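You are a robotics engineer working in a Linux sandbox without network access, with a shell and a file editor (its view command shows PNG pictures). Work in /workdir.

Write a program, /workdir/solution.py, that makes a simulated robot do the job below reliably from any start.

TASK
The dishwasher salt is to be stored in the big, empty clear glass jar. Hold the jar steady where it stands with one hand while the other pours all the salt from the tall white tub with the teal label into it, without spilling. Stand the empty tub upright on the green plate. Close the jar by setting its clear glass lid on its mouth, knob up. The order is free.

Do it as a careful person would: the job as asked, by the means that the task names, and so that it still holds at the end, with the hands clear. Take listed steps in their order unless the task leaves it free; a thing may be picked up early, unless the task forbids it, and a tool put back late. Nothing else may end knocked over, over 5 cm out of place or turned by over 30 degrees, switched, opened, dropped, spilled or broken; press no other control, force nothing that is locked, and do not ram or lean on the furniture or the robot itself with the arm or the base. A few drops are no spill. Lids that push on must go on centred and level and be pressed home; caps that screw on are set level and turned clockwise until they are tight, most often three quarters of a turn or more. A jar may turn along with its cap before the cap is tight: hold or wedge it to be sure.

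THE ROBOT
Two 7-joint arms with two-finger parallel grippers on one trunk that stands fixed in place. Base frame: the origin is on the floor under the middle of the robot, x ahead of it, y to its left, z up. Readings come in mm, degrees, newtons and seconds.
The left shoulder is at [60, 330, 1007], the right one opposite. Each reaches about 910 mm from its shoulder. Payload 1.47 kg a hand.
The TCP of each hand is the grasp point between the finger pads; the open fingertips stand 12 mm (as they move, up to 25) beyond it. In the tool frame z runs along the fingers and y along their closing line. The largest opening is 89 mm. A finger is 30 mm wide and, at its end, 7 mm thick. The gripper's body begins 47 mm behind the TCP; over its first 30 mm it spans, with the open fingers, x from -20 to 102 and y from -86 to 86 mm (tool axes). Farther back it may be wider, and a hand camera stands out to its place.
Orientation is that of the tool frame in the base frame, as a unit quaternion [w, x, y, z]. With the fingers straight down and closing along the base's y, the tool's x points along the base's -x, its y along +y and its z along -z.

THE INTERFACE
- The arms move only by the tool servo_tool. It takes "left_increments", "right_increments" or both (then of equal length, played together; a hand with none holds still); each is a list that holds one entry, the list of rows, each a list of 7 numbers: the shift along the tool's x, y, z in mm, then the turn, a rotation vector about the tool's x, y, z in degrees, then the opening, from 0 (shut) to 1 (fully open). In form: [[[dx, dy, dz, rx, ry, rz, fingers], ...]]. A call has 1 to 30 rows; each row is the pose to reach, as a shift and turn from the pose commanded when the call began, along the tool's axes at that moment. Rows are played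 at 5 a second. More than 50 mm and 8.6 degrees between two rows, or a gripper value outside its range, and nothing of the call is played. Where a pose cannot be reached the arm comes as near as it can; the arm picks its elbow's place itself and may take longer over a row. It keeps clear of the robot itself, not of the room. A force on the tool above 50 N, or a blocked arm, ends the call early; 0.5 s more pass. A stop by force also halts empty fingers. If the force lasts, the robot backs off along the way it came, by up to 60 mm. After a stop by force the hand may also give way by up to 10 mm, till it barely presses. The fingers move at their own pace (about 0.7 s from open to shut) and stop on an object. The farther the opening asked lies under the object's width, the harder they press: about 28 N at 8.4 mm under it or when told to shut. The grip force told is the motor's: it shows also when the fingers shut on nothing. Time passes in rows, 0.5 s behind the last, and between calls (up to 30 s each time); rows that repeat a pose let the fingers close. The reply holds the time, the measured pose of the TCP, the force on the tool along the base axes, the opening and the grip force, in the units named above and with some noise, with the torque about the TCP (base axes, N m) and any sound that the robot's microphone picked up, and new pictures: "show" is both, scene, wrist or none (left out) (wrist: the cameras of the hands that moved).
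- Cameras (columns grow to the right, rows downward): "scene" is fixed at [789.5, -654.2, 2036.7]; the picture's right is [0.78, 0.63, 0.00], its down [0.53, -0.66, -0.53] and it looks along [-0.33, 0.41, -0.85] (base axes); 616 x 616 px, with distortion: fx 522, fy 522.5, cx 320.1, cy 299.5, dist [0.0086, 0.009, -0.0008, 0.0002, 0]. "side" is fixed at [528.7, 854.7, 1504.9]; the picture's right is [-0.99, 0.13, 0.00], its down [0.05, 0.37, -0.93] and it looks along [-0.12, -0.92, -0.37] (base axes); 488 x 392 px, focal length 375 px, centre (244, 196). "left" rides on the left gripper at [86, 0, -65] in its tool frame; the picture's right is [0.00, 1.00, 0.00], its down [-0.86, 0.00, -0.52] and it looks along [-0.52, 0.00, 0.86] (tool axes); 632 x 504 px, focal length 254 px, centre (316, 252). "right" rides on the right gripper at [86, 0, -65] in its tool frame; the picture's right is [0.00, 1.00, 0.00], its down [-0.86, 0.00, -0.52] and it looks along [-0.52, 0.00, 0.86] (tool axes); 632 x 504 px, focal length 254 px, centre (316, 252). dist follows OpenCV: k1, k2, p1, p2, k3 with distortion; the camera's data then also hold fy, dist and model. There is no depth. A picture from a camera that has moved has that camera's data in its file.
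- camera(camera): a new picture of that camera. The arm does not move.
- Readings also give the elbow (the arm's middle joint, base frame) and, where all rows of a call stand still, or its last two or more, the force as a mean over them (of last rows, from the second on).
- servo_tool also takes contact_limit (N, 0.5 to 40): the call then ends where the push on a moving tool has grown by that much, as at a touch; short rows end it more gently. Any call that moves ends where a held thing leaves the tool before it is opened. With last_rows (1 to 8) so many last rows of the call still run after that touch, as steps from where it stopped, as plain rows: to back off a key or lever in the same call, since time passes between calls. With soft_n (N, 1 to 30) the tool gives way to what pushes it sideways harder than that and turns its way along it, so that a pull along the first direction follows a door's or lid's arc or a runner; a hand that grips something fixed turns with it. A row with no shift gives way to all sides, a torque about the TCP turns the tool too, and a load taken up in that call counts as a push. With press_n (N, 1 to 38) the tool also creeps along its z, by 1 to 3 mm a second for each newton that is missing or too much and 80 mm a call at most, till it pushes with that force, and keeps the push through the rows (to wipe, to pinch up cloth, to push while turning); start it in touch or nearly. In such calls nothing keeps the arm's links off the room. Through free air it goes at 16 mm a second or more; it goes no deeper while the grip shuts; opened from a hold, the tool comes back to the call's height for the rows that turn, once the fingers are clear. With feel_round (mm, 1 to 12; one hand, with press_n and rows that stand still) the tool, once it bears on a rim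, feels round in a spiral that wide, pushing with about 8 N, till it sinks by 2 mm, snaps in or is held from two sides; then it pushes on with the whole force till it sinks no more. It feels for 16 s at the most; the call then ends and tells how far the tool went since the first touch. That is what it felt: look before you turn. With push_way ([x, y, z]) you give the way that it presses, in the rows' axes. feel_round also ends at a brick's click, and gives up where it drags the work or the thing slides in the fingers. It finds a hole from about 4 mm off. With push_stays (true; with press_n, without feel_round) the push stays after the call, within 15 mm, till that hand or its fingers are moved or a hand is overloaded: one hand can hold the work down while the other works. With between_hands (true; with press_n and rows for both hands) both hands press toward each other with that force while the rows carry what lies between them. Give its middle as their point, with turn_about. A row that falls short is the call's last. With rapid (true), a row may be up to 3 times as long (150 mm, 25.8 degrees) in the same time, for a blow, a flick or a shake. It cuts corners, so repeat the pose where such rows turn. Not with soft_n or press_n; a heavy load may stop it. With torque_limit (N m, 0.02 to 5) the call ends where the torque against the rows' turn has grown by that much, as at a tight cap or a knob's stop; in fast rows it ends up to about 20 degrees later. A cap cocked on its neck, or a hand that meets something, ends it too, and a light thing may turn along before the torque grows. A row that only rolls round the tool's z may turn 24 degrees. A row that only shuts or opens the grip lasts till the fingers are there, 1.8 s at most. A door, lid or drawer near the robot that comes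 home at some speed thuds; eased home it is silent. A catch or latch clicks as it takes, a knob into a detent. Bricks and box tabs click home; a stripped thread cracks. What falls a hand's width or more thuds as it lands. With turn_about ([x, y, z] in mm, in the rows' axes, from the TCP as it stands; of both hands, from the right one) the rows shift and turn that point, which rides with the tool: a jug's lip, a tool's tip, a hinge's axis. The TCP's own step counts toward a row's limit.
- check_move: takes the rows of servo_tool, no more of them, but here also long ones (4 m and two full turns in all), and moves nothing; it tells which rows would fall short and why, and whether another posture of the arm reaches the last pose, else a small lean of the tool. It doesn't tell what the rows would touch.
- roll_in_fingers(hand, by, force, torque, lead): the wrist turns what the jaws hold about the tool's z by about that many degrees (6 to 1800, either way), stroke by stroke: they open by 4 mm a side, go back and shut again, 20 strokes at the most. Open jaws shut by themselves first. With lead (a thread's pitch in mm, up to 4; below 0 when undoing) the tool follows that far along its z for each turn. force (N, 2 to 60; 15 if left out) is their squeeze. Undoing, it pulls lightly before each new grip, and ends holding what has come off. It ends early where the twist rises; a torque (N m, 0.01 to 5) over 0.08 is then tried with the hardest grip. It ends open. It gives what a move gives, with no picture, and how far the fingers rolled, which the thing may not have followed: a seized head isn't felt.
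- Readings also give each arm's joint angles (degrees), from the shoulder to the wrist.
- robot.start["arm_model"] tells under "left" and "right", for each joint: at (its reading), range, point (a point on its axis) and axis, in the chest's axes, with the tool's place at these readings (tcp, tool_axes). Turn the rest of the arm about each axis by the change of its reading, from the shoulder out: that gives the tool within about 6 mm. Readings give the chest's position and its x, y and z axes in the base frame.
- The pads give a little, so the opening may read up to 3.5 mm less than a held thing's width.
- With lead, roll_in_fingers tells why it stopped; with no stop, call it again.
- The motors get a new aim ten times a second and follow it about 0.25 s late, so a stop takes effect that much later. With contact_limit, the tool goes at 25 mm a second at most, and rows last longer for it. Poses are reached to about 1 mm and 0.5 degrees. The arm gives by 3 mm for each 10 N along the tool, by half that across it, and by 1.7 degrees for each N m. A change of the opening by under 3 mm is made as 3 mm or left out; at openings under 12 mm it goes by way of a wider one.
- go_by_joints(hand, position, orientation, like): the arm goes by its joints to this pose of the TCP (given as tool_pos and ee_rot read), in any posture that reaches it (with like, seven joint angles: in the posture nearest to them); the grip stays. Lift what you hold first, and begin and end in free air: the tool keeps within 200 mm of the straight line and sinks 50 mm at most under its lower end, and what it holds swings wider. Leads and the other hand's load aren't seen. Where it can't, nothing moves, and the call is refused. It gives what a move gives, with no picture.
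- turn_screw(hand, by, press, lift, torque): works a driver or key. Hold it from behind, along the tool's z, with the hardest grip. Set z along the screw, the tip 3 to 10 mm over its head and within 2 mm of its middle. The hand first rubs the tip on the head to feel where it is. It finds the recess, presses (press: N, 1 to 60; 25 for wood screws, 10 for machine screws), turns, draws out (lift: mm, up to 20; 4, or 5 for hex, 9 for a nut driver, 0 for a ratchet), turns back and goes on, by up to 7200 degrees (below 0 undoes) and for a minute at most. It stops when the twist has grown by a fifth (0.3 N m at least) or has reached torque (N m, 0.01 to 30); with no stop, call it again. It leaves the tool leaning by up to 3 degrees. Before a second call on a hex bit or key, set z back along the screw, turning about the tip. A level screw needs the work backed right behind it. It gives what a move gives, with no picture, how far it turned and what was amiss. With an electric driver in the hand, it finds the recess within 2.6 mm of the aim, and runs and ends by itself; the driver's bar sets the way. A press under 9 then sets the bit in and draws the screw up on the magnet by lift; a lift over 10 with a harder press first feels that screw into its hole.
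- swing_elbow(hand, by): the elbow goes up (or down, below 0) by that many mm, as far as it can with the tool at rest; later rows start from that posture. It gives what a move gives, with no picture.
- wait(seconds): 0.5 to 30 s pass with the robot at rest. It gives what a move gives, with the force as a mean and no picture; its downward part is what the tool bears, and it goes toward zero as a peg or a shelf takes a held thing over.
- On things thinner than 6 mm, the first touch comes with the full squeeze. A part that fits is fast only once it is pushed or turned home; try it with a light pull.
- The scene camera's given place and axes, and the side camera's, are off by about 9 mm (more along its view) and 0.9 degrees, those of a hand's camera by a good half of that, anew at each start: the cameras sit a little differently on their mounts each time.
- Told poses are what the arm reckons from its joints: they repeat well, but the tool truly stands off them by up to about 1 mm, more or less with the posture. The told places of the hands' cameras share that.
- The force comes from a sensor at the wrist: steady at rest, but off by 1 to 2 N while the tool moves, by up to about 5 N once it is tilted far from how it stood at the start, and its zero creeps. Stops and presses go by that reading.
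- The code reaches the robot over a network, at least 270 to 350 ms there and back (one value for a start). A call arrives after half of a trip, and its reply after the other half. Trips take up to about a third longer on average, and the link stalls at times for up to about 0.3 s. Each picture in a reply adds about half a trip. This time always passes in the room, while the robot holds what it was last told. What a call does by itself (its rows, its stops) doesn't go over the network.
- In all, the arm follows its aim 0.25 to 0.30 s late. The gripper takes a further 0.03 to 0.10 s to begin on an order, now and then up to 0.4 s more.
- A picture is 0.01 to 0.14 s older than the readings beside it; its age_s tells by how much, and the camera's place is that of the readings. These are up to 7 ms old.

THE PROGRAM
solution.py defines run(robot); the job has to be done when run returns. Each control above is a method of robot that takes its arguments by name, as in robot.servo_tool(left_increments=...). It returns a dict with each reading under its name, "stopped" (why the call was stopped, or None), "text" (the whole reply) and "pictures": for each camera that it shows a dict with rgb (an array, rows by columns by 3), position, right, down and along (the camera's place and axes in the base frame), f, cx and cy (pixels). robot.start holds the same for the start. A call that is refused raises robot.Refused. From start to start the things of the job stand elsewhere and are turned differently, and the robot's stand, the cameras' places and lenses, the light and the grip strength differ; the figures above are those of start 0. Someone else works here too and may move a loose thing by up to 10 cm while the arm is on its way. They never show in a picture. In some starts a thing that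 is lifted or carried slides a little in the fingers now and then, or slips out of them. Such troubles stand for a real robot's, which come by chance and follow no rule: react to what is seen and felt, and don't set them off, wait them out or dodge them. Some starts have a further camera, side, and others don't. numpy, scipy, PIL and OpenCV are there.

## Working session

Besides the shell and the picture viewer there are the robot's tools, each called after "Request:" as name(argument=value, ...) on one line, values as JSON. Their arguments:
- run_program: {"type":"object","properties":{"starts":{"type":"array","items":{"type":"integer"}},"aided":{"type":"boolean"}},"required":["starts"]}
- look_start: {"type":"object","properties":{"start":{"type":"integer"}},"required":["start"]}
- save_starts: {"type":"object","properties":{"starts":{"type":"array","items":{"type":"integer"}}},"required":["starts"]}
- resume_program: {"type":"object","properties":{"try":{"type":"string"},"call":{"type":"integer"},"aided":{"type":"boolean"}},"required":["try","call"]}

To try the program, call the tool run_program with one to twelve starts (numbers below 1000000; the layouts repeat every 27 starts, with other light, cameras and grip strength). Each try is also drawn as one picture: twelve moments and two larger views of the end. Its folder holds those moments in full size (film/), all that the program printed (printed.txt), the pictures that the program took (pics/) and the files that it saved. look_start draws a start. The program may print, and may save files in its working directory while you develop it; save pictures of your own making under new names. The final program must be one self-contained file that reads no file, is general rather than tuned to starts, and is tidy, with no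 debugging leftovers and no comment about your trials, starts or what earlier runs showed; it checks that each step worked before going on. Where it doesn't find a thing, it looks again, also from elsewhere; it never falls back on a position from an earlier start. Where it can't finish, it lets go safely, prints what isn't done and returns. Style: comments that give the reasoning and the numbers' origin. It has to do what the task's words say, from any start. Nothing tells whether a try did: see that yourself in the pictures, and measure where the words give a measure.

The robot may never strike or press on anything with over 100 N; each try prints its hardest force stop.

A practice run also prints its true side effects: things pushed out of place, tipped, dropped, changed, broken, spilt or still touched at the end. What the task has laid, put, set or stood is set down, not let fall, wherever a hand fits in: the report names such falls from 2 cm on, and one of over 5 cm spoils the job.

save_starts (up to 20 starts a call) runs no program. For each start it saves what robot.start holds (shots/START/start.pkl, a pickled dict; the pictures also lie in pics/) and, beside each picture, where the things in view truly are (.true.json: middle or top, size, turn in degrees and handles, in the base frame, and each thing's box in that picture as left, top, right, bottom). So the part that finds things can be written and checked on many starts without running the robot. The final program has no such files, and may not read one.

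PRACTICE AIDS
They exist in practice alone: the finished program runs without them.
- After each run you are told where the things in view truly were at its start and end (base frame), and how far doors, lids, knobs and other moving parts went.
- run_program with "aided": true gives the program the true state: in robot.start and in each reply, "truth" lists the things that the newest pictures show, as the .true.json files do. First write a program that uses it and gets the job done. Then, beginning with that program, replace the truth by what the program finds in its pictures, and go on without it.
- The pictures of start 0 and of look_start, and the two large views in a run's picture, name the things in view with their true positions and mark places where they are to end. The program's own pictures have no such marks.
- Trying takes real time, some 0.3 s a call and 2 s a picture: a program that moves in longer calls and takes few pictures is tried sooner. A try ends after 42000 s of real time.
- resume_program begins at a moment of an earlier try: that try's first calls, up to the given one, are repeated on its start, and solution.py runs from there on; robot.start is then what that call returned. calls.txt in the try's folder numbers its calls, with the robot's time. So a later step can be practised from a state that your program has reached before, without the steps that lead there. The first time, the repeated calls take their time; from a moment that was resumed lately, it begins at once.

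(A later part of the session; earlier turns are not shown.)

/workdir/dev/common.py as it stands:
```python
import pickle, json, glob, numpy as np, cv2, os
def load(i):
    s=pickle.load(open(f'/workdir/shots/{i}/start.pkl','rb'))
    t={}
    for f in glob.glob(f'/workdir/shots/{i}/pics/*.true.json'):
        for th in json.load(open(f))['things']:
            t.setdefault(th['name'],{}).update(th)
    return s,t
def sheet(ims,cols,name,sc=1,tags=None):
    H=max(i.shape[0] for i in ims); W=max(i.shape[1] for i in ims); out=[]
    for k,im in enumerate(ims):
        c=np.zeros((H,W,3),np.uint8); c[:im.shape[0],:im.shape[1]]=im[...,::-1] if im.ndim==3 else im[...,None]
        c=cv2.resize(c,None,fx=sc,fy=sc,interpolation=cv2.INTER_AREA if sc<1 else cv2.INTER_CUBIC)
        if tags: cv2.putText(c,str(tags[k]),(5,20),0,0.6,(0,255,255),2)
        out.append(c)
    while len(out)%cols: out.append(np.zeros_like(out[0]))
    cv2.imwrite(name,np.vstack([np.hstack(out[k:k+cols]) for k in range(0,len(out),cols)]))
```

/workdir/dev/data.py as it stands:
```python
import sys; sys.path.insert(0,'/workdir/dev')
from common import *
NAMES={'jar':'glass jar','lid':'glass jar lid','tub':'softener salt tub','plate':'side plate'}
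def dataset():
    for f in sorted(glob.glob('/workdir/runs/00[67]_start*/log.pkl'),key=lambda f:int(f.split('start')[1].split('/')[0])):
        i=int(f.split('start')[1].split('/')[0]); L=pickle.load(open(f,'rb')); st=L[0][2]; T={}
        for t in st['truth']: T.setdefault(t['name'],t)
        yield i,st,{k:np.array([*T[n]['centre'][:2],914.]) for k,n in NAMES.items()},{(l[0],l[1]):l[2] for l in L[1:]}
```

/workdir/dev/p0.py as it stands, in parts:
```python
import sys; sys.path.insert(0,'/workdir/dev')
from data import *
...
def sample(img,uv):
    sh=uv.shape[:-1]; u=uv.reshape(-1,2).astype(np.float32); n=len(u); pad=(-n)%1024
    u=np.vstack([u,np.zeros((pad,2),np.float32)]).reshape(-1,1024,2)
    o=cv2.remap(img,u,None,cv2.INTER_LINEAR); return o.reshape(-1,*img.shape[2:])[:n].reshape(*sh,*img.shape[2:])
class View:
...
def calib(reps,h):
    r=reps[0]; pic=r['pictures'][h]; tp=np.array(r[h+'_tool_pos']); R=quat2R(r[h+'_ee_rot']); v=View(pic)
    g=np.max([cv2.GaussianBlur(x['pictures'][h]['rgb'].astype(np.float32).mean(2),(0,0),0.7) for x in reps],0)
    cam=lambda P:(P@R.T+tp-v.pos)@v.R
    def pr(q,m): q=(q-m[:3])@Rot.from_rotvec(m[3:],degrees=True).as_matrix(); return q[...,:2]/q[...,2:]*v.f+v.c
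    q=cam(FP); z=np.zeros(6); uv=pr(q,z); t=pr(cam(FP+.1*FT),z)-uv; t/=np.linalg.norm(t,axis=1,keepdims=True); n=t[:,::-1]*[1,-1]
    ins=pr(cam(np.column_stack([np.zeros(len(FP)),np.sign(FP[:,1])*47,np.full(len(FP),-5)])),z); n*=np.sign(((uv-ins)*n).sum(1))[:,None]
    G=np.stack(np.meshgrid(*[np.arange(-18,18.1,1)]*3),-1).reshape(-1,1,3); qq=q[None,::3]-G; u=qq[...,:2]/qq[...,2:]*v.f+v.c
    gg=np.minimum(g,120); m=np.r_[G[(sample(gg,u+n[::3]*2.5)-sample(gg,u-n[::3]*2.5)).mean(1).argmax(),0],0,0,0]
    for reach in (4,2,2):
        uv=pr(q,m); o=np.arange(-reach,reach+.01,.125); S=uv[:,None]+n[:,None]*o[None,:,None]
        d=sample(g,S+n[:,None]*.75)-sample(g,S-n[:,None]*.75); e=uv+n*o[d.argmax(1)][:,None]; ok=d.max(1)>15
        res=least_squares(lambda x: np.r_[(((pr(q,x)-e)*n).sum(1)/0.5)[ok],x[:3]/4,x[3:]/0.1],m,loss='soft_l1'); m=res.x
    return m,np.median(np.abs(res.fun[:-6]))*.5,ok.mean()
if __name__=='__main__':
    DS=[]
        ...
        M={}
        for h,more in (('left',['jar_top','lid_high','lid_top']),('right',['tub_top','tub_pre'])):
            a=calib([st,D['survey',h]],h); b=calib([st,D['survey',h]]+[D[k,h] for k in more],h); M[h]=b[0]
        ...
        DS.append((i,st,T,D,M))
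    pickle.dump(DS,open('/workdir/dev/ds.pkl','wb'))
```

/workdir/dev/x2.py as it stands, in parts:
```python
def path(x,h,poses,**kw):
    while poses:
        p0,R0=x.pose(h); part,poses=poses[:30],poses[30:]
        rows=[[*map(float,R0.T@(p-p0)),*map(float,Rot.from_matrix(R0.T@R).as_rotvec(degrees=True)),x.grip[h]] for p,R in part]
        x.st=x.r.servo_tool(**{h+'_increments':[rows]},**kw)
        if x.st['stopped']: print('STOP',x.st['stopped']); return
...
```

View /workdir/v/a.png

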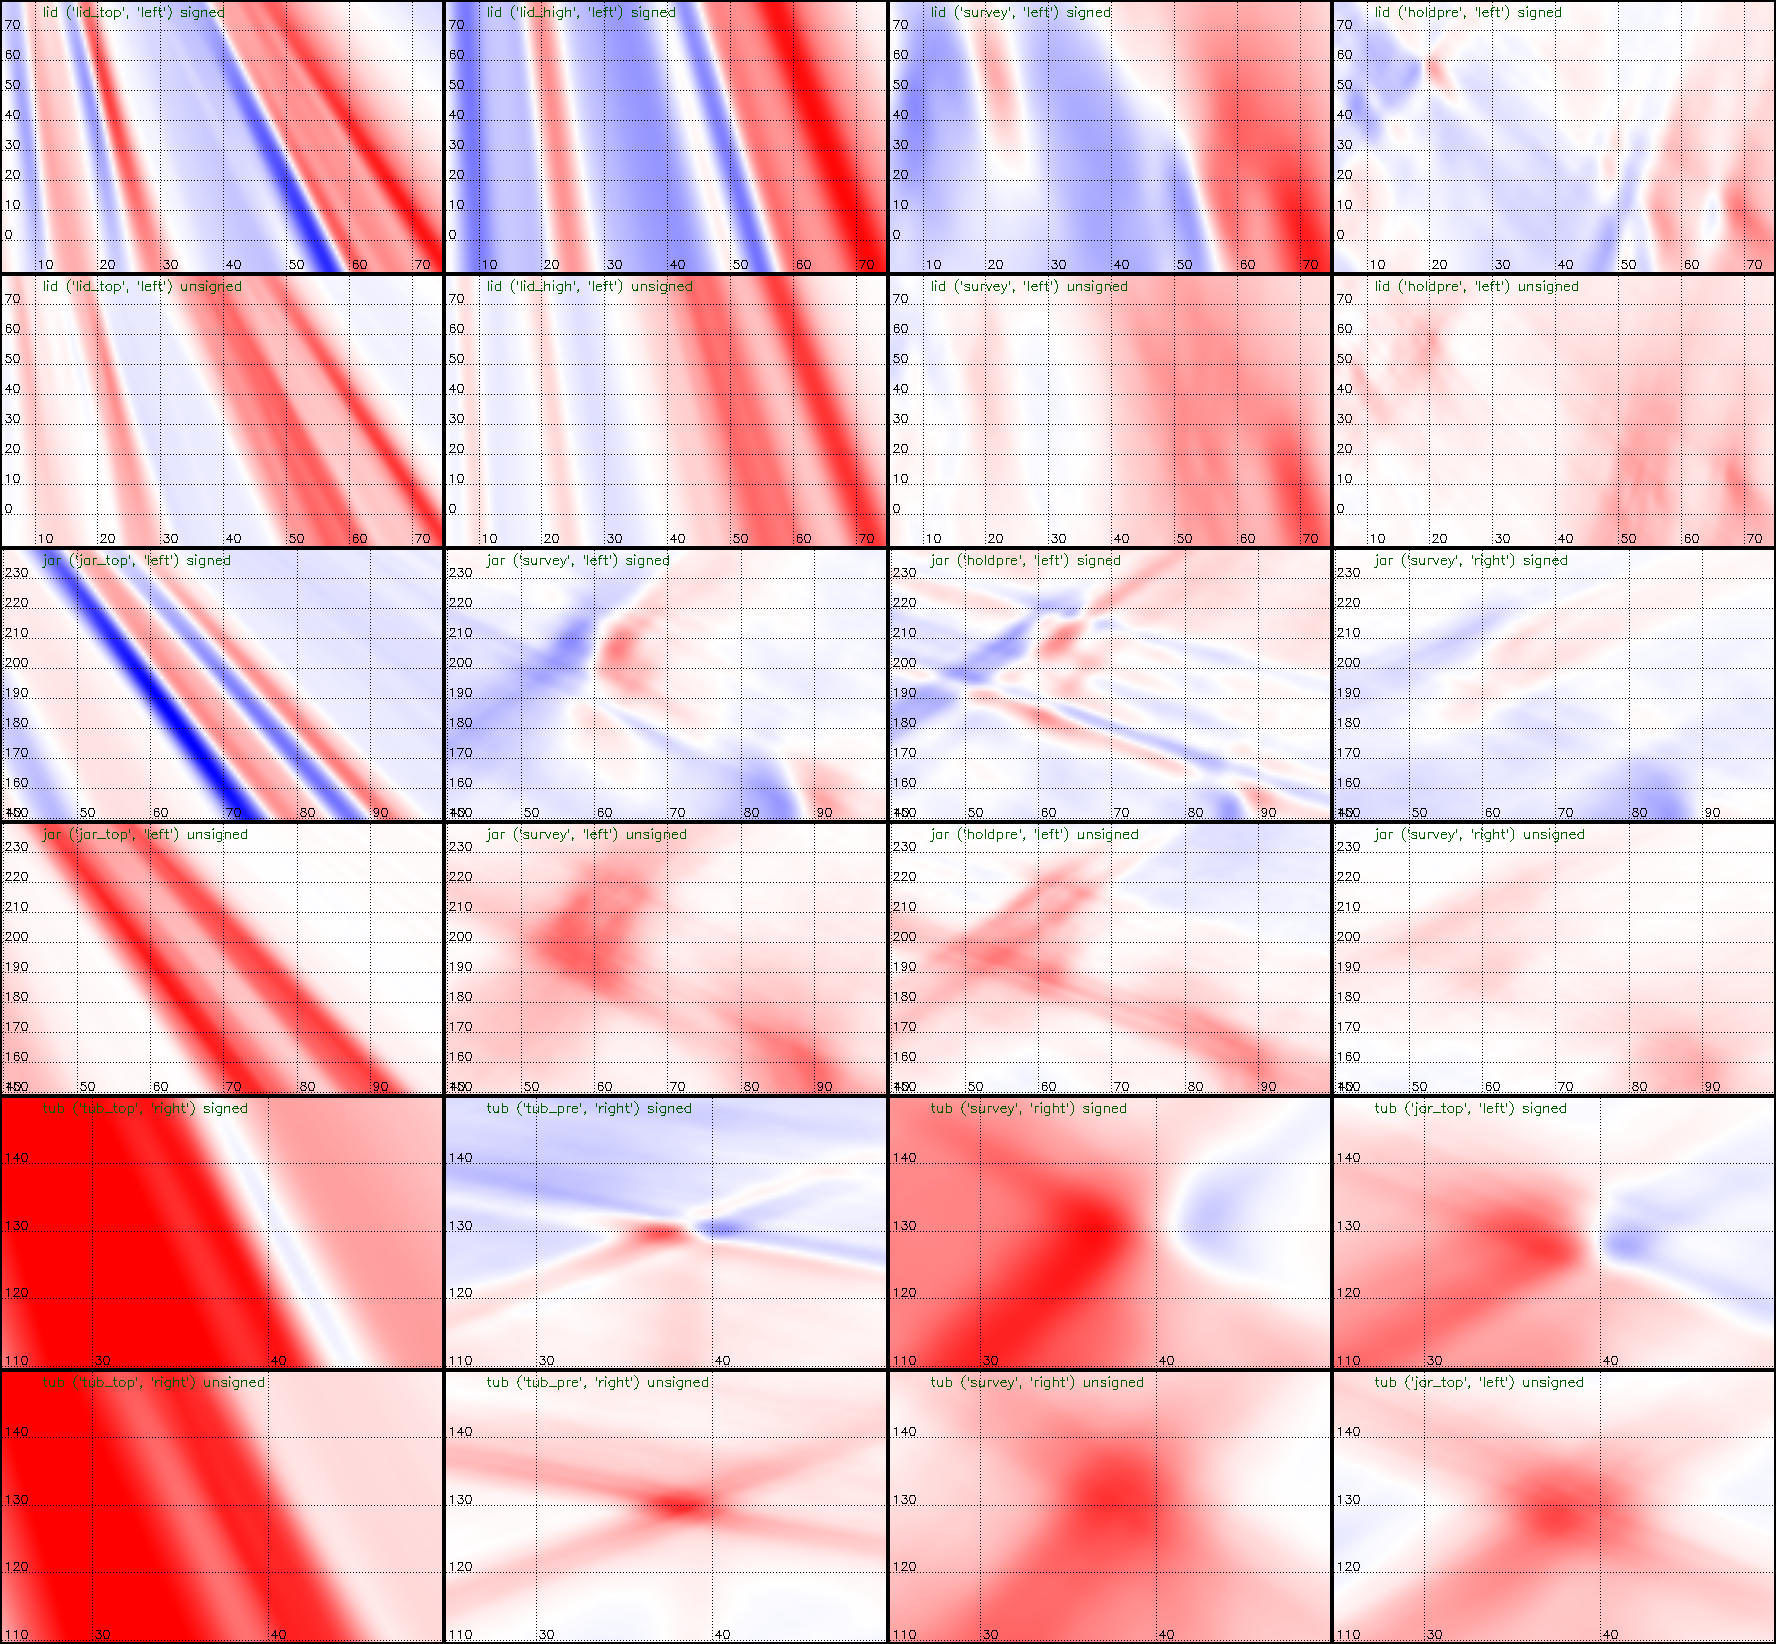

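```bash
cd /workdir; cat > dev/p2.py <<'E'
import sys; sys.path.insert(0,'/workdir/dev')
from p0 import *
import time
DS=pickle.load(open('/workdir/dev/ds.pkl','rb'))
UP=np.array([0,0,1.])
class V2(View):
    def __init__(s,pic,mount,sig=0.9):
        View.__init__(s,pic,mount,sig)
        g=cv2.blur(s.rgb.astype(np.float32).mean(2),(3,3)); dark=cv2.dilate((g<0.3*np.percentile(g,75)).astype(np.uint8),np.ones((7,7),np.uint8))
        ok=(1-dark).astype(np.float32); s.E=np.dstack([s.G*ok[...,None],ok]).astype(np.float32)
# r,z,signed,unsigned
SH={'lid':[(68,12,1,.5),(52.5,10,-.7,.3),(56.5,10,.5,.3),(20,58,.3,0),(17,58,-.3,0)],
    'jar':[(57,205,-1,.5),(62,208,.7,.5),(57,195,0,.5),(65,218,0,.5)],
    'tub':[(37,130,1,.5),(41,130,-.6,.3)]}
def score(v,shape,C,n=40):
    a=np.linspace(0,2*np.pi,n,endpoint=False); S=np.array(shape,float); r,z,ws,wu=[np.repeat(S[:,k],n) for k in range(4)]; a=np.tile(a,len(S))
    off=(np.stack([r*np.cos(a),r*np.sin(a),z],-1)@v.R).astype(np.float32); tan=(np.stack([-np.sin(a),np.cos(a),0*a],-1)@v.R).astype(np.float32)
    out=[]
    for c in np.array_split(C,len(C)//2000+1):
        q=((c-v.pos)@v.R).astype(np.float32)[:,None]+off; m=q[...,:2]/np.maximum(q[...,2:],1); t=tan[:,:2]-m*tan[:,2:]; t/=np.linalg.norm(t,axis=-1,keepdims=True)+1e-9
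        e=sample(v.E,m*v.f+v.c); gn=e[...,1]*t[...,0]-e[...,0]*t[...,1]; gt=e[...,0]*t[...,0]+e[...,1]*t[...,1]; w=np.abs(ws)+wu
        out.append((gn@ws+(gn**2-gt**2)@wu)/np.maximum(e[...,2]@w,.75*w.sum()))
    return np.concatenate(out)
def grid(x0,x1,y0,y1,st):
    X,Y=np.meshgrid(np.arange(x0,x1+.01,st),np.arange(y0,y1+.01,st),indexing='ij'); return np.stack([X,Y,X*0+914],-1)
def peaks(G,S,k=6,sep=15):
    G=G.reshape(-1,3); S=S.ravel().copy(); o=[]
    for _ in range(k):
        i=S.argmax(); o.append((G[i],S[i])); S[np.linalg.norm(G-G[i],axis=1)<sep]=-9
    return o
def refine(vs,shape,c):
    for st in (1,.25):
        G=grid(c[0]-4*st,c[0]+4*st,c[1]-4*st,c[1]+4*st,st).reshape(-1,3); S=np.mean([score(v,shape,G,90) for v in vs],0); c=G[S.argmax()]
    return c,S.max()
if __name__=='__main__':
  for name,keys,glob_ in [('lid',[('survey','left')],1),('jar',[('survey','left')],1),('tub',[('survey','right')],1),('tub',[('survey','right'),('survey','left')],1),('lid',[('lid_top','left')],0),('lid',[('lid_high','left')],0),('jar',[('jar_top','left')],0),('jar',[('holdpre','left')],0),('tub',[('tub_top','right')],0),('tub',[('tub_pre','right')],0)]:
    R=[];t0=time.time()
    for i,st,T,D,M in DS:
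        vs=[V2(D[k]['pictures'][k[1]],M[k[1]]) for k in keys]; c=T[name]
        if i==14 and name=='lid' and not glob_: c=np.array([734,315,914.])
        G=grid(400,900,-650,600,4) if glob_ else grid(c[0]-131,c[0]+130,c[1]-131,c[1]+130,2.5)
        S=np.mean([score(v,SH[name],G.reshape(-1,3),24) for v in vs],0); P=[refine(vs,SH[name],p) for p,_ in peaks(G,S,8)]
        tr=[p for p in P if np.linalg.norm(p[0]-c)<8]; fa=[p for p in P if np.linalg.norm(p[0]-c)>=15]
        b=max(tr,key=lambda p:p[1]) if tr else (c*np.nan,0); f=max(fa,key=lambda p:p[1])
        R.append([*(b[0]-c)[:2],b[1],f[1]])
        if b[1]<f[1]*1.15: print('   weak',i,np.array(R[-1]),f[0],c)
    R=np.array(R); print(name,keys,'err mean',np.nanmean(R[:,:2],0),'sd',np.nanstd(R[:,:2],0),'max',np.nanmax(np.abs(R[:,:2]),0),'true min/mean',R[:,2].min().round(2),R[:,2].mean().round(2),'false max/mean',R[:,3].max().round(2),R[:,3].mean().round(2),'t',round((time.time()-t0)/24,2))
E
python dev/p2.py
```

```text
lid [('survey', 'left')] err mean [ 0.9  -1.33] sd [1.86 2.64] max [5.25 6.25] true min/mean 0.43 0.64 false max/mean 0.31 0.27 t 0.74
   weak 0 [ 2.5  -1.75  0.37  0.46] [713.75  49.25 914.  ] [489.   4. 914.]
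   weak 2 [1.25 1.   0.41 0.46] [712.   51.5 914. ] [547.  27. 914.]
   weak 4 [-1.    2.25  0.56  0.6 ] [738. 110. 914.] [573. 124. 914.]
   weak 5 [-2.25  3.5   0.54  0.57] [767.75  80.75 914.  ] [625.  61. 914.]
   weak 9 [ 1.25 -1.5   0.45  0.6 ] [771.5   78.25 914.  ] [588.  48. 914.]
   weak 11 [-0.5   2.5   0.5   0.54] [770.25 109.75 914.  ] [656.  69. 914.]
   weak 13 [-1.    3.    0.52  0.54] [709.25  81.25 914.  ] [518.  67. 914.]
   weak 15 [ 3.   -4.5   0.45  0.45] [775.5  41.5 914. ] [634.   9. 914.]
   weak 16 [0.   2.75 0.41 0.54] [709.  83. 914.] [481.  75. 914.]
   weak 17 [1.25 1.25 0.44 0.51] [711.   80.5 914. ] [495.  52. 914.]
   weak 20 [ 1.5  -0.5   0.42  0.4 ] [747.25  45.75 914.  ] [565.  35. 914.]
   weak 21 [-1.25  1.5   0.52  0.53] [709.5  52.5 914. ] [561.  10. 914.]
   weak 23 [0.   3.25 0.59 0.63] [709.  112.5 914. ] [494. 111. 914.]
   weak 24 [-0.25  2.25  0.56  0.5 ] [769.25 110.25 914.  ] [663. 107. 914.]
   weak 26 [-0.25  2.75  0.52  0.67] [766.   111.75 914.  ] [598. 111. 914.]
jar [('survey', 'left')] err mean [0.73 0.52] sd [1.37 2.23] max [3.  4.5] true min/mean 0.37 0.52 false max/mean 0.67 0.48 t 0.52
tub [('survey', 'right')] err mean [-0.09  0.2 ] sd [1.85 2.13] max [4.25 6.  ] true min/mean 0.49 0.67 false max/mean 0.46 0.35 t 0.31
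   weak 15 [0.75 7.   0.16 0.21] [ 865.5  -153.75  914.  ] [ 696. -199.  914.]
   weak 18 [nan nan 0.  0.2] [424.  -10.5 914. ] [ 642. -132.  914.]
tub [('survey', 'right'), ('survey', 'left')] err mean [-0.27  1.9 ] sd [1.45 2.79] max [4.25 7.  ] true min/mean 0.0 0.51 false max/mean 0.22 0.19 t 0.6
lid [('lid_top', 'left')] err mean [ 0.53 -0.58] sd [0.73 1.2 ] max [1.75 3.25] true min/mean 0.63 0.71 false max/mean 0.24 0.15 t 0.26
   weak 14 [ nan  nan 0.   0.73] [678.75 297.75 914.  ] [734. 315. 914.]
lid [('lid_high', 'left')] err mean [ 0.78 -0.9 ] sd [1.47 2.13] max [4.25 5.25] true min/mean 0.0 0.75 false max/mean 0.73 0.21 t 0.26
jar [('jar_top', 'left')] err mean [ 0.55 -0.81] sd [0.75 1.65] max [1.75 4.75] true min/mean 0.52 0.61 false max/mean 0.34 0.23 t 0.22
jar [('holdpre', 'left')] err mean [ 0.6  -1.21] sd [0.85 1.84] max [2.75 6.5 ] true min/mean 0.35 0.43 false max/mean 0.25 0.21 t 0.2
tub [('tub_top', 'right')] err mean [-1.1   0.66] sd [1.01 0.8 ] max [3.75 2.25] true min/mean 0.49 0.66 false max/mean 0.32 0.25 t 0.12
   weak 15 [-1.5   0.    0.63  0.57] [ 787.  -254.5  914. ] [ 696. -199.  914.]
tub [('tub_pre', 'right')] err mean [-0.55  0.12] sd [1.52 0.9 ] max [3.25 1.75] true min/mean 0.52 0.67 false max/mean 0.57 0.33 t 0.13
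```

```bash
cd /workdir; cat > dev/p3.py <<'E'
import sys; sys.path.insert(0,'/workdir/dev')
from p2 import *
for i,st,T,D,M in DS:
    o=[]
    for name,k in [('jar',('jar_top','left')),('jar',('holdpre','left')),('lid',('lid_top','left')),('lid',('lid_high','left')),('lid',('survey','left')),('tub',('tub_pre','right')),('tub',('tub_top','right')),('tub',('survey','right'))]:
        v=V2(D[k]['pictures'][k[1]],M[k[1]]); c=T[name]
        if i==14 and k[0]=='lid_top': c=np.array([734,315,914.])
        G=grid(c[0]-8,c[0]+8,c[1]-8,c[1]+8,1).reshape(-1,3); p,s=refine([v],SH[name],G[score(v,SH[name],G).argmax()])
        e=(p-c); x=v.R[:,0].copy(); x[2]=0; x/=np.linalg.norm(x); o.append('%5.1f %5.1f'%(e@x,e@np.cross(x,UP)))
    print('%2d'%i,' |'.join(o[:5]),M['left'][3:].round(1),'||',' |'.join(o[5:]),M['right'][3:].round(1))
E
python dev/p3.py
```

```text
 0  -0.4  -1.9 |  0.7  -3.2 |  0.4  -1.1 |  1.7  -2.0 |  2.3  -2.5 [-0.2 -0.2  0.1] ||  -1.5   1.2 | -1.4   0.5 | -1.2   1.3 [ 0.  -0.2  0.1]
 1   2.2  -0.7 |  2.4  -1.4 |  0.8  -0.2 |  2.3  -1.2 |  3.3  -1.5 [ 0.1  0.6 -0.6] ||   0.5   0.8 | -1.1   1.4 | -2.2  -0.5 [-0.1 -0.7 -0.5]
 2   0.7  -1.7 |  1.0  -2.2 |  0.4  -1.6 | -0.4  -2.0 | -0.5  -2.2 [-0.  -0.3  0.1] ||  -0.9   1.0 | -1.0   2.0 |  1.5   2.3 [ 0.2 -0.2 -0.3]
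 3   1.8  -1.4 |  2.3  -1.6 |  1.2  -1.3 |  1.0  -2.0 |  1.3  -2.7 [ 0.5 -0.5 -0.3] ||  -0.8   0.5 | -1.1   1.7 | -0.7   1.5 [-0.1 -0.1  0.5]
 4  -0.7   0.3 |  0.3   0.7 | -0.1   0.7 | -0.3   1.2 | -0.5   1.5 [-0.   0.2  0.2] ||  -0.4  -1.7 | -0.7   0.2 |  0.5  -1.5 [ 0.2 -0.  -0. ]
 5  -0.6   1.7 |  0.0   0.8 | -1.0   0.7 | -2.0   1.4 | -2.3   1.2 [ 0.1 -0.  -0. ] ||   1.7  -2.1 |  0.1  -0.5 | -1.8  -0.5 [ 0.  -0.3  0.3]
 8   2.3  -1.7 |  0.4  -0.4 |  1.7  -0.9 |  3.9  -2.4 |  5.3  -3.0 [ 0.   0.2 -0.2] ||  -1.1  -1.5 | -1.9  -0.7 |  0.3  -1.2 [ 0.   0.2 -0. ]
 9   1.5  -0.8 |  3.9  -1.7 |  1.0  -0.6 |  1.9  -1.2 |  3.0  -1.3 [0.  0.6 0.3] ||  -0.3  -0.9 | -0.5  -0.1 |  0.5   0.7 [-0.1  0.4  0.1]
10   0.8  -2.2 |  0.9  -1.9 |  1.9  -1.2 |  3.6  -1.9 |  5.2  -1.8 [-0.1  0.4  0.1] ||  -0.2   2.3 | -0.2   1.8 |  1.0   0.5 [ 0.1 -0.1  0.2]
11  -0.7  -0.3 | -1.0  -0.4 | -0.5   0.0 | -0.9  -0.9 | -1.3  -0.7 [ 0.1  0.6 -0.1] ||   0.1  -0.2 | -1.5   1.3 | -2.8   1.0 [ 0.  -1.1 -0.2]
12   1.9  -1.2 |  2.3  -1.7 |  1.2  -0.9 |  0.1  -1.5 | -0.3  -1.5 [ 0.  -0.2  0.6] ||  -0.6  -1.5 | -1.5  -1.0 | -1.2  -2.3 [ 0.1 -0.  -0.3]
13  -1.5  -0.1 | -0.3  -0.7 | -1.5   0.1 | -1.2   0.6 | -0.8   1.0 [-0.   0.2 -0.5] ||   0.9   2.3 |  0.6   2.3 |  2.2   1.8 [ 0.   0.3 -0.6]
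14   0.6  -1.3 |  1.2  -1.8 |  1.4  -1.6 |  2.1  -2.8 |  2.0  -3.0 [ 0.   0.1 -0.2] ||  -0.6   1.1 | -0.5   1.4 |  2.0   1.2 [0.1 0.8 0.1]
15   1.8  -1.0 |  2.1  -2.3 |  2.3  -1.3 |  5.1  -1.9 |  6.3  -0.7 [ 0.1  0.5 -0.6] ||  -0.3   1.5 | -1.0   1.1 |  1.5  -0.3 [ 0.6 -0.1  0.5]
16  -0.9  -0.0 | -1.2   0.4 | -0.5   0.5 | -1.4   1.1 | -1.7   1.5 [-0.  -0.3 -0.1] ||   0.9   1.2 | -0.2   1.3 | -0.5   2.0 [-0.   0.4 -0.2]
17  -1.1  -0.8 | -1.3   0.8 | -0.8  -0.4 | -0.3  -0.5 | -0.3  -1.0 [-0.   0.2  0.2] ||  -1.2   3.0 | -2.0   0.7 | -2.0  -1.3 [-0.2  0.4  0. ]
18   4.6  -1.4 |  6.3  -1.8 |  3.1  -1.7 |  4.3  -3.0 |  5.5  -3.3 [-0.   0.5  0.1] ||  -0.6  -0.5 | -0.4   1.2 |  6.0   4.2 [0.  1.2 0.2]
19   1.0  -1.1 |  0.9  -1.1 |  1.5  -0.7 |  4.1  -0.9 |  6.0  -0.7 [0.1 0.9 0. ] ||   0.1  -0.2 | -1.2   0.9 | -2.5  -3.7 [-0.  -0.8  0. ]
20   1.8  -2.8 |  1.5  -2.4 |  1.6  -1.9 |  0.7  -4.3 |  1.7  -5.3 [0.3 0.4 0.6] ||  -0.4  -1.1 | -1.2  -0.7 |  0.8   0.2 [ 0.3  0.1 -0.1]
21   0.4  -0.3 |  1.3   0.0 |  0.5   0.2 | -0.8   1.1 | -1.5   1.5 [ 0.1 -0.2  0.2] ||  -1.7  -0.3 | -2.4  -0.0 | -4.8  -1.5 [ 0.  -0.4  0.3]
22  -0.1  -0.2 | -0.0  -0.8 | -0.4  -0.6 |  0.1  -0.7 |  0.8  -0.5 [-0.   0.  -0.4] ||  -0.5   2.6 | -0.3   0.7 |  1.0  -2.2 [-0.   0.1 -0.2]
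23  -1.9  -1.0 | -1.3   0.2 | -1.0   0.2 | -2.0   1.2 | -1.5   1.5 [-0.  -0.2  0. ] ||  -0.4  -1.6 | -0.7  -0.3 |  0.5  -2.7 [ 0.6 -0.1 -0.2]
24  -0.1  -1.0 | -0.1  -1.0 | -0.2  -1.0 | -0.5  -0.8 | -0.5  -0.0 [-0.  -0.2 -0.2] ||   0.1   2.5 | -1.4   1.6 | -1.0   1.5 [-0.1 -0.2 -0.6]
26  -2.4   0.1 | -0.2   0.1 | -0.3   0.2 |  0.2   1.3 |  0.5   2.0 [-0.6 -0.  -0.1] ||  -0.4   3.1 | -2.7   3.0 | -1.7   1.8 [-0.1 -1.2 -0.1]
```

```bash
cd /workdir; cat > /tmp/v.py <<'E'
import sys; sys.path.insert(0,'/workdir/dev')
from data import *
L=pickle.load(open('/workdir/runs/005_start6/log.pkl','rb'))
print([(l[0],l[1]) for l in L])
want=[('g','right'),('lifted','right'),('pinch','left'),('p89','right'),('p119','right'),('p134','right'),('back','right'),('overplate','right'),('down','right'),('placed','right'),('lidpre','left'),('lidg','left'),('lidlift','left'),('overjar','left'),('liddown','left'),('done','left')]
D={(l[0],l[1]):l[2] for l in L}
sheet([D[k]['pictures'][k[1]]['rgb'] for k in want],4,'/workdir/v/a.png',0.75,[k[0] for k in want])
print(D['pinch','left']['truth'])
E
python /tmp/v.py
```

```text
[('hi', 'right'), ('pre', 'right'), ('g', 'right'), ('closed', 'right'), ('lifted', 'right'), ('holdpre', 'left'), ('holdin', 'left'), ('pinch', 'left'), ('p44', 'right'), ('p44', 'scene'), ('p59', 'right'), ('p74', 'right'), ('p89', 'right'), ('p89', 'left'), ('p89', 'scene'), ('p104', 'right'), ('p119', 'right'), ('p134', 'right'), ('p134', 'left'), ('p134', 'scene'), ('back', 'right'), ('overplate', 'right'), ('released', 'left'), ('down', 'right'), ('placed', 'right'), ('lidpre', 'left'), ('lidg', 'left'), ('lidclosed', 'left'), ('lidlift', 'left'), ('overjar', 'left'), ('liddown', 'left'), ('done', 'left'), ('done', 'scene')]
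[{'name': 'glass jar', 'centre': [586.0, 83.0, 1025.0], 'size': [187.0, 182.0, 220.0], 'yaw': 1.0, 'tilt': 1, 'foot_top_z': [913.0, 1136.0]}, {'name': 'softener salt tub', 'centre': [632.0, -106.0, 1008.0], 'size': [80.0, 78.0, 130.0], 'yaw': 82.0, 'tilt': 0, 'foot_top_z': [942.0, 1073.0]}, {'name': 'side plate', 'centre': [587.0, -462.0, 924.0], 'size': [200.0, 197.0, 20.0], 'yaw': -109.0, 'tilt': 0, 'foot_top_z': [914.0, 934.0]}, {'name': 'glass jar lid', 'centre': [599.0, 293.0, 948.0], 'size': [132.0, 132.0, 68.0], 'yaw': 110.0, 'tilt': 0, 'foot_top_z': [914.0, 982.0]}, {'name': 'side plate', 'centre': [860.0, 10.0, 924.0], 'size': [200.0, 197.0, 20.0], 'yaw': -90.0, 'tilt': 0, 'foot_top_z': [914.0, 934.0]}, {'name': 'mug', 'centre': [805.0, -330.0, 961.0], 'size': [116.0, 78.0, 95.0], 'yaw': -120.0, 'tilt': 0, 'foot_top_z': [914.0, 1009.0], 'handles': [[778.0, -376.0, 969.0]]}, {'name': 'cereal bowl', 'centre': [910.0, -185.0, 948.0], 'size': [150.0, 148.0, 68.0], 'yaw': -90.0, 'tilt': 0, 'foot_top_z': [914.0, 982.0]}, {'name': 'dinner plate', 'centre': [910.0, 260.0, 926.0], 'size': [270.0, 266.0, 25.0], 'yaw': -90.0, 'tilt': 0, 'foot_top_z': [914.0, 939.0]}, {'name': 'fork', 'centre': [1015.0, 10.0, 925.0], 'size': [195.0, 25.0, 22.0], 'yaw': -76.0, 'tilt': 0, 'foot_top_z': [914.0, 936.0], 'handles': [[1008.0, 37.0, 921.0]]}, {'name': 'teaspoon', 'centre': [1035.0, -210.0, 921.0], 'size': [140.0, 29.0, 14.0], 'yaw': -105.0, 'tilt': 0, 'foot_top_z': [914.0, 928.0], 'handles': [[1040.0, -191.0, 921.0]]}, {'name': 'utensil drawer', 'centre': [688.0, 278.0, 727.0], 'handles': [[449.0, 278.0, 748.0]], 'moves': 'slides', 'axis': [-1.0, 0.0, 0.0], 'now': 0.0, 'shut_open': [0.0, 420.0]}]
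```

View /workdir/v/a.png

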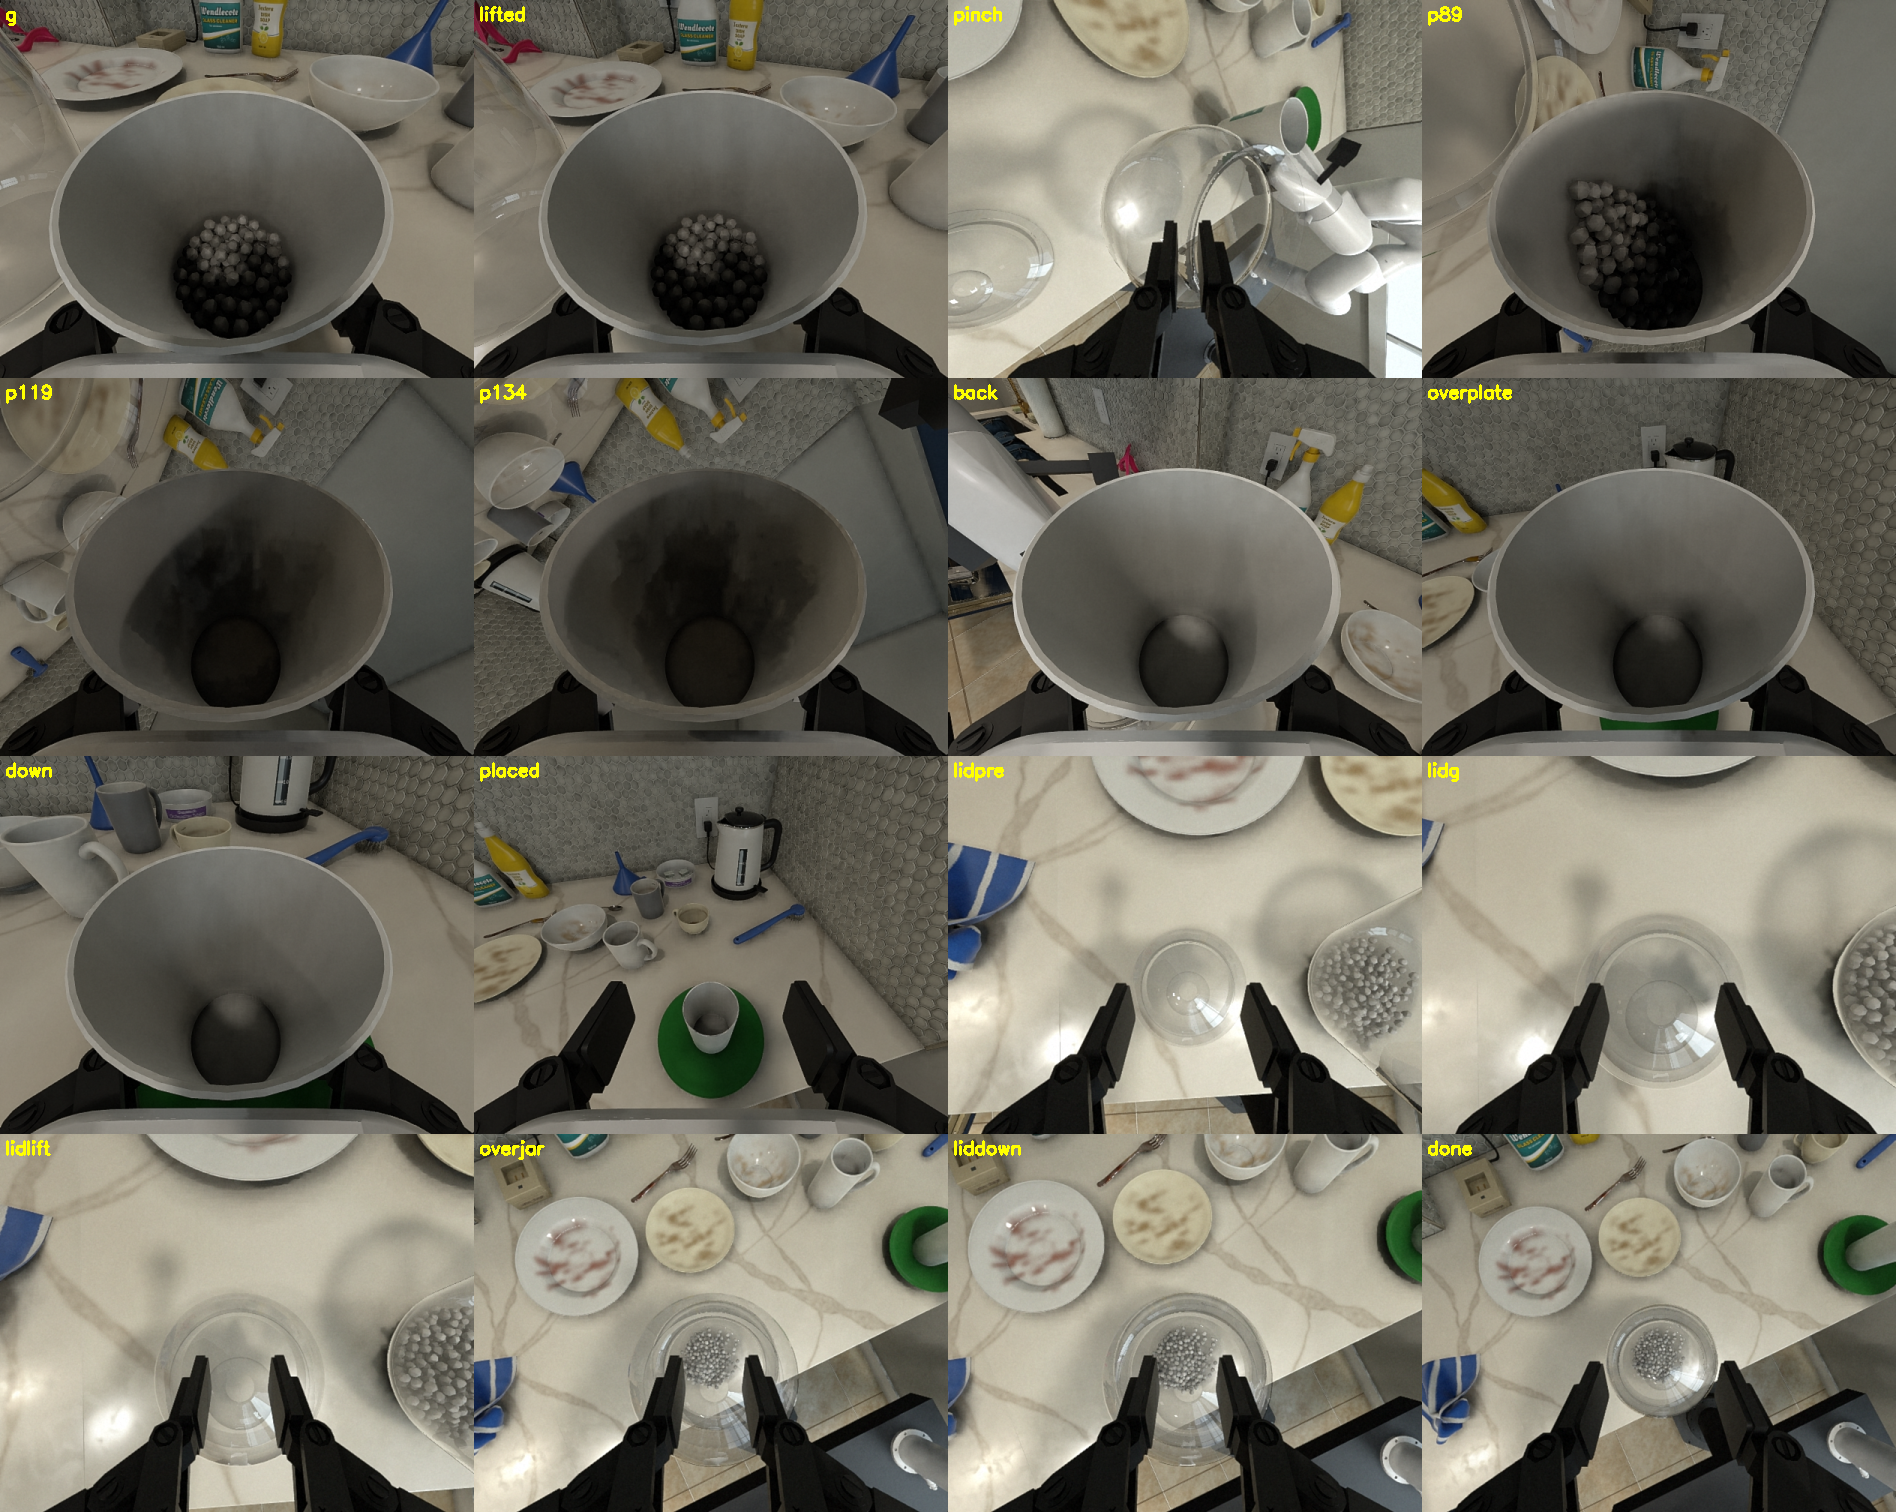

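```bash
cd /workdir; cat > /tmp/v.py <<'E'
import sys; sys.path.insert(0,'/workdir/dev')
from data import *
import collections
C=collections.Counter(); ims=[]
for i in range(40):
    s,t=load(i)
    for k,p in s['pictures'].items(): C[(k,p.get('model'),p['rgb'].shape,round(p['f']/10)*10 if k!='scene' else 0,tuple(sorted(p)))]+=1
    if i<24: ims.append(s['pictures']['scene']['rgb'])
for k,v in C.items(): print(k,v)
sheet(ims,6,'/workdir/v/a.png',0.45,list(range(24)))
print({k:v for k,v in s['pictures']['scene'].items() if k!='rgb'}); print(s['arm_model']['right']['range'])
E
python /tmp/v.py
```

```text
('scene', 'radial', (616, 616, 3), 0, ('age_s', 'along', 'cx', 'cy', 'dist', 'down', 'f', 'fy', 'model', 'position', 'rgb', 'right')) 40
('right', None, (504, 632, 3), 250, ('age_s', 'along', 'cx', 'cy', 'down', 'f', 'position', 'rgb', 'right')) 40
('left', None, (504, 632, 3), 250, ('age_s', 'along', 'cx', 'cy', 'down', 'f', 'position', 'rgb', 'right')) 40
('side', None, (392, 488, 3), 380, ('age_s', 'along', 'cx', 'cy', 'down', 'f', 'position', 'rgb', 'right')) 7
('side', None, (392, 488, 3), 540, ('age_s', 'along', 'cx', 'cy', 'down', 'f', 'position', 'rgb', 'right')) 17
('side', None, (392, 488, 3), 490, ('age_s', 'along', 'cx', 'cy', 'down', 'f', 'position', 'rgb', 'right')) 1
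('side', None, (392, 488, 3), 370, ('age_s', 'along', 'cx', 'cy', 'down', 'f', 'position', 'rgb', 'right')) 8
('side', None, (392, 488, 3), 480, ('age_s', 'along', 'cx', 'cy', 'down', 'f', 'position', 'rgb', 'right')) 2
('side', None, (392, 488, 3), 360, ('age_s', 'along', 'cx', 'cy', 'down', 'f', 'position', 'rgb', 'right')) 2
('side', None, (392, 488, 3), 420, ('age_s', 'along', 'cx', 'cy', 'down', 'f', 'position', 'rgb', 'right')) 1
('side', None, (392, 488, 3), 450, ('age_s', 'along', 'cx', 'cy', 'down', 'f', 'position', 'rgb', 'right')) 1
('side', None, (392, 488, 3), 390, ('age_s', 'along', 'cx', 'cy', 'down', 'f', 'position', 'rgb', 'right')) 1
{'position': array([1130.7, -426.7, 1922.1]), 'right': array([0.4958, 0.8685, 0.    ]), 'down': array([ 0.6638, -0.3789, -0.6449]), 'along': array([-0.56  ,  0.3197, -0.7643]), 'f': 603.7, 'cx': 320.1, 'cy': 299.5, 'fy': 604.2, 'dist': array([ 0.0086,  0.009 , -0.0008,  0.0002,  0.    ]), 'model': 'radial', 'age_s': 0.077}
[[-175.0, 175.0], [-116.0, 118.0], [-175.0, 175.0], [-3.0, 181.0], [-175.0, 175.0], [-95.0, 178.0], [-175.0, 175.0]]
```

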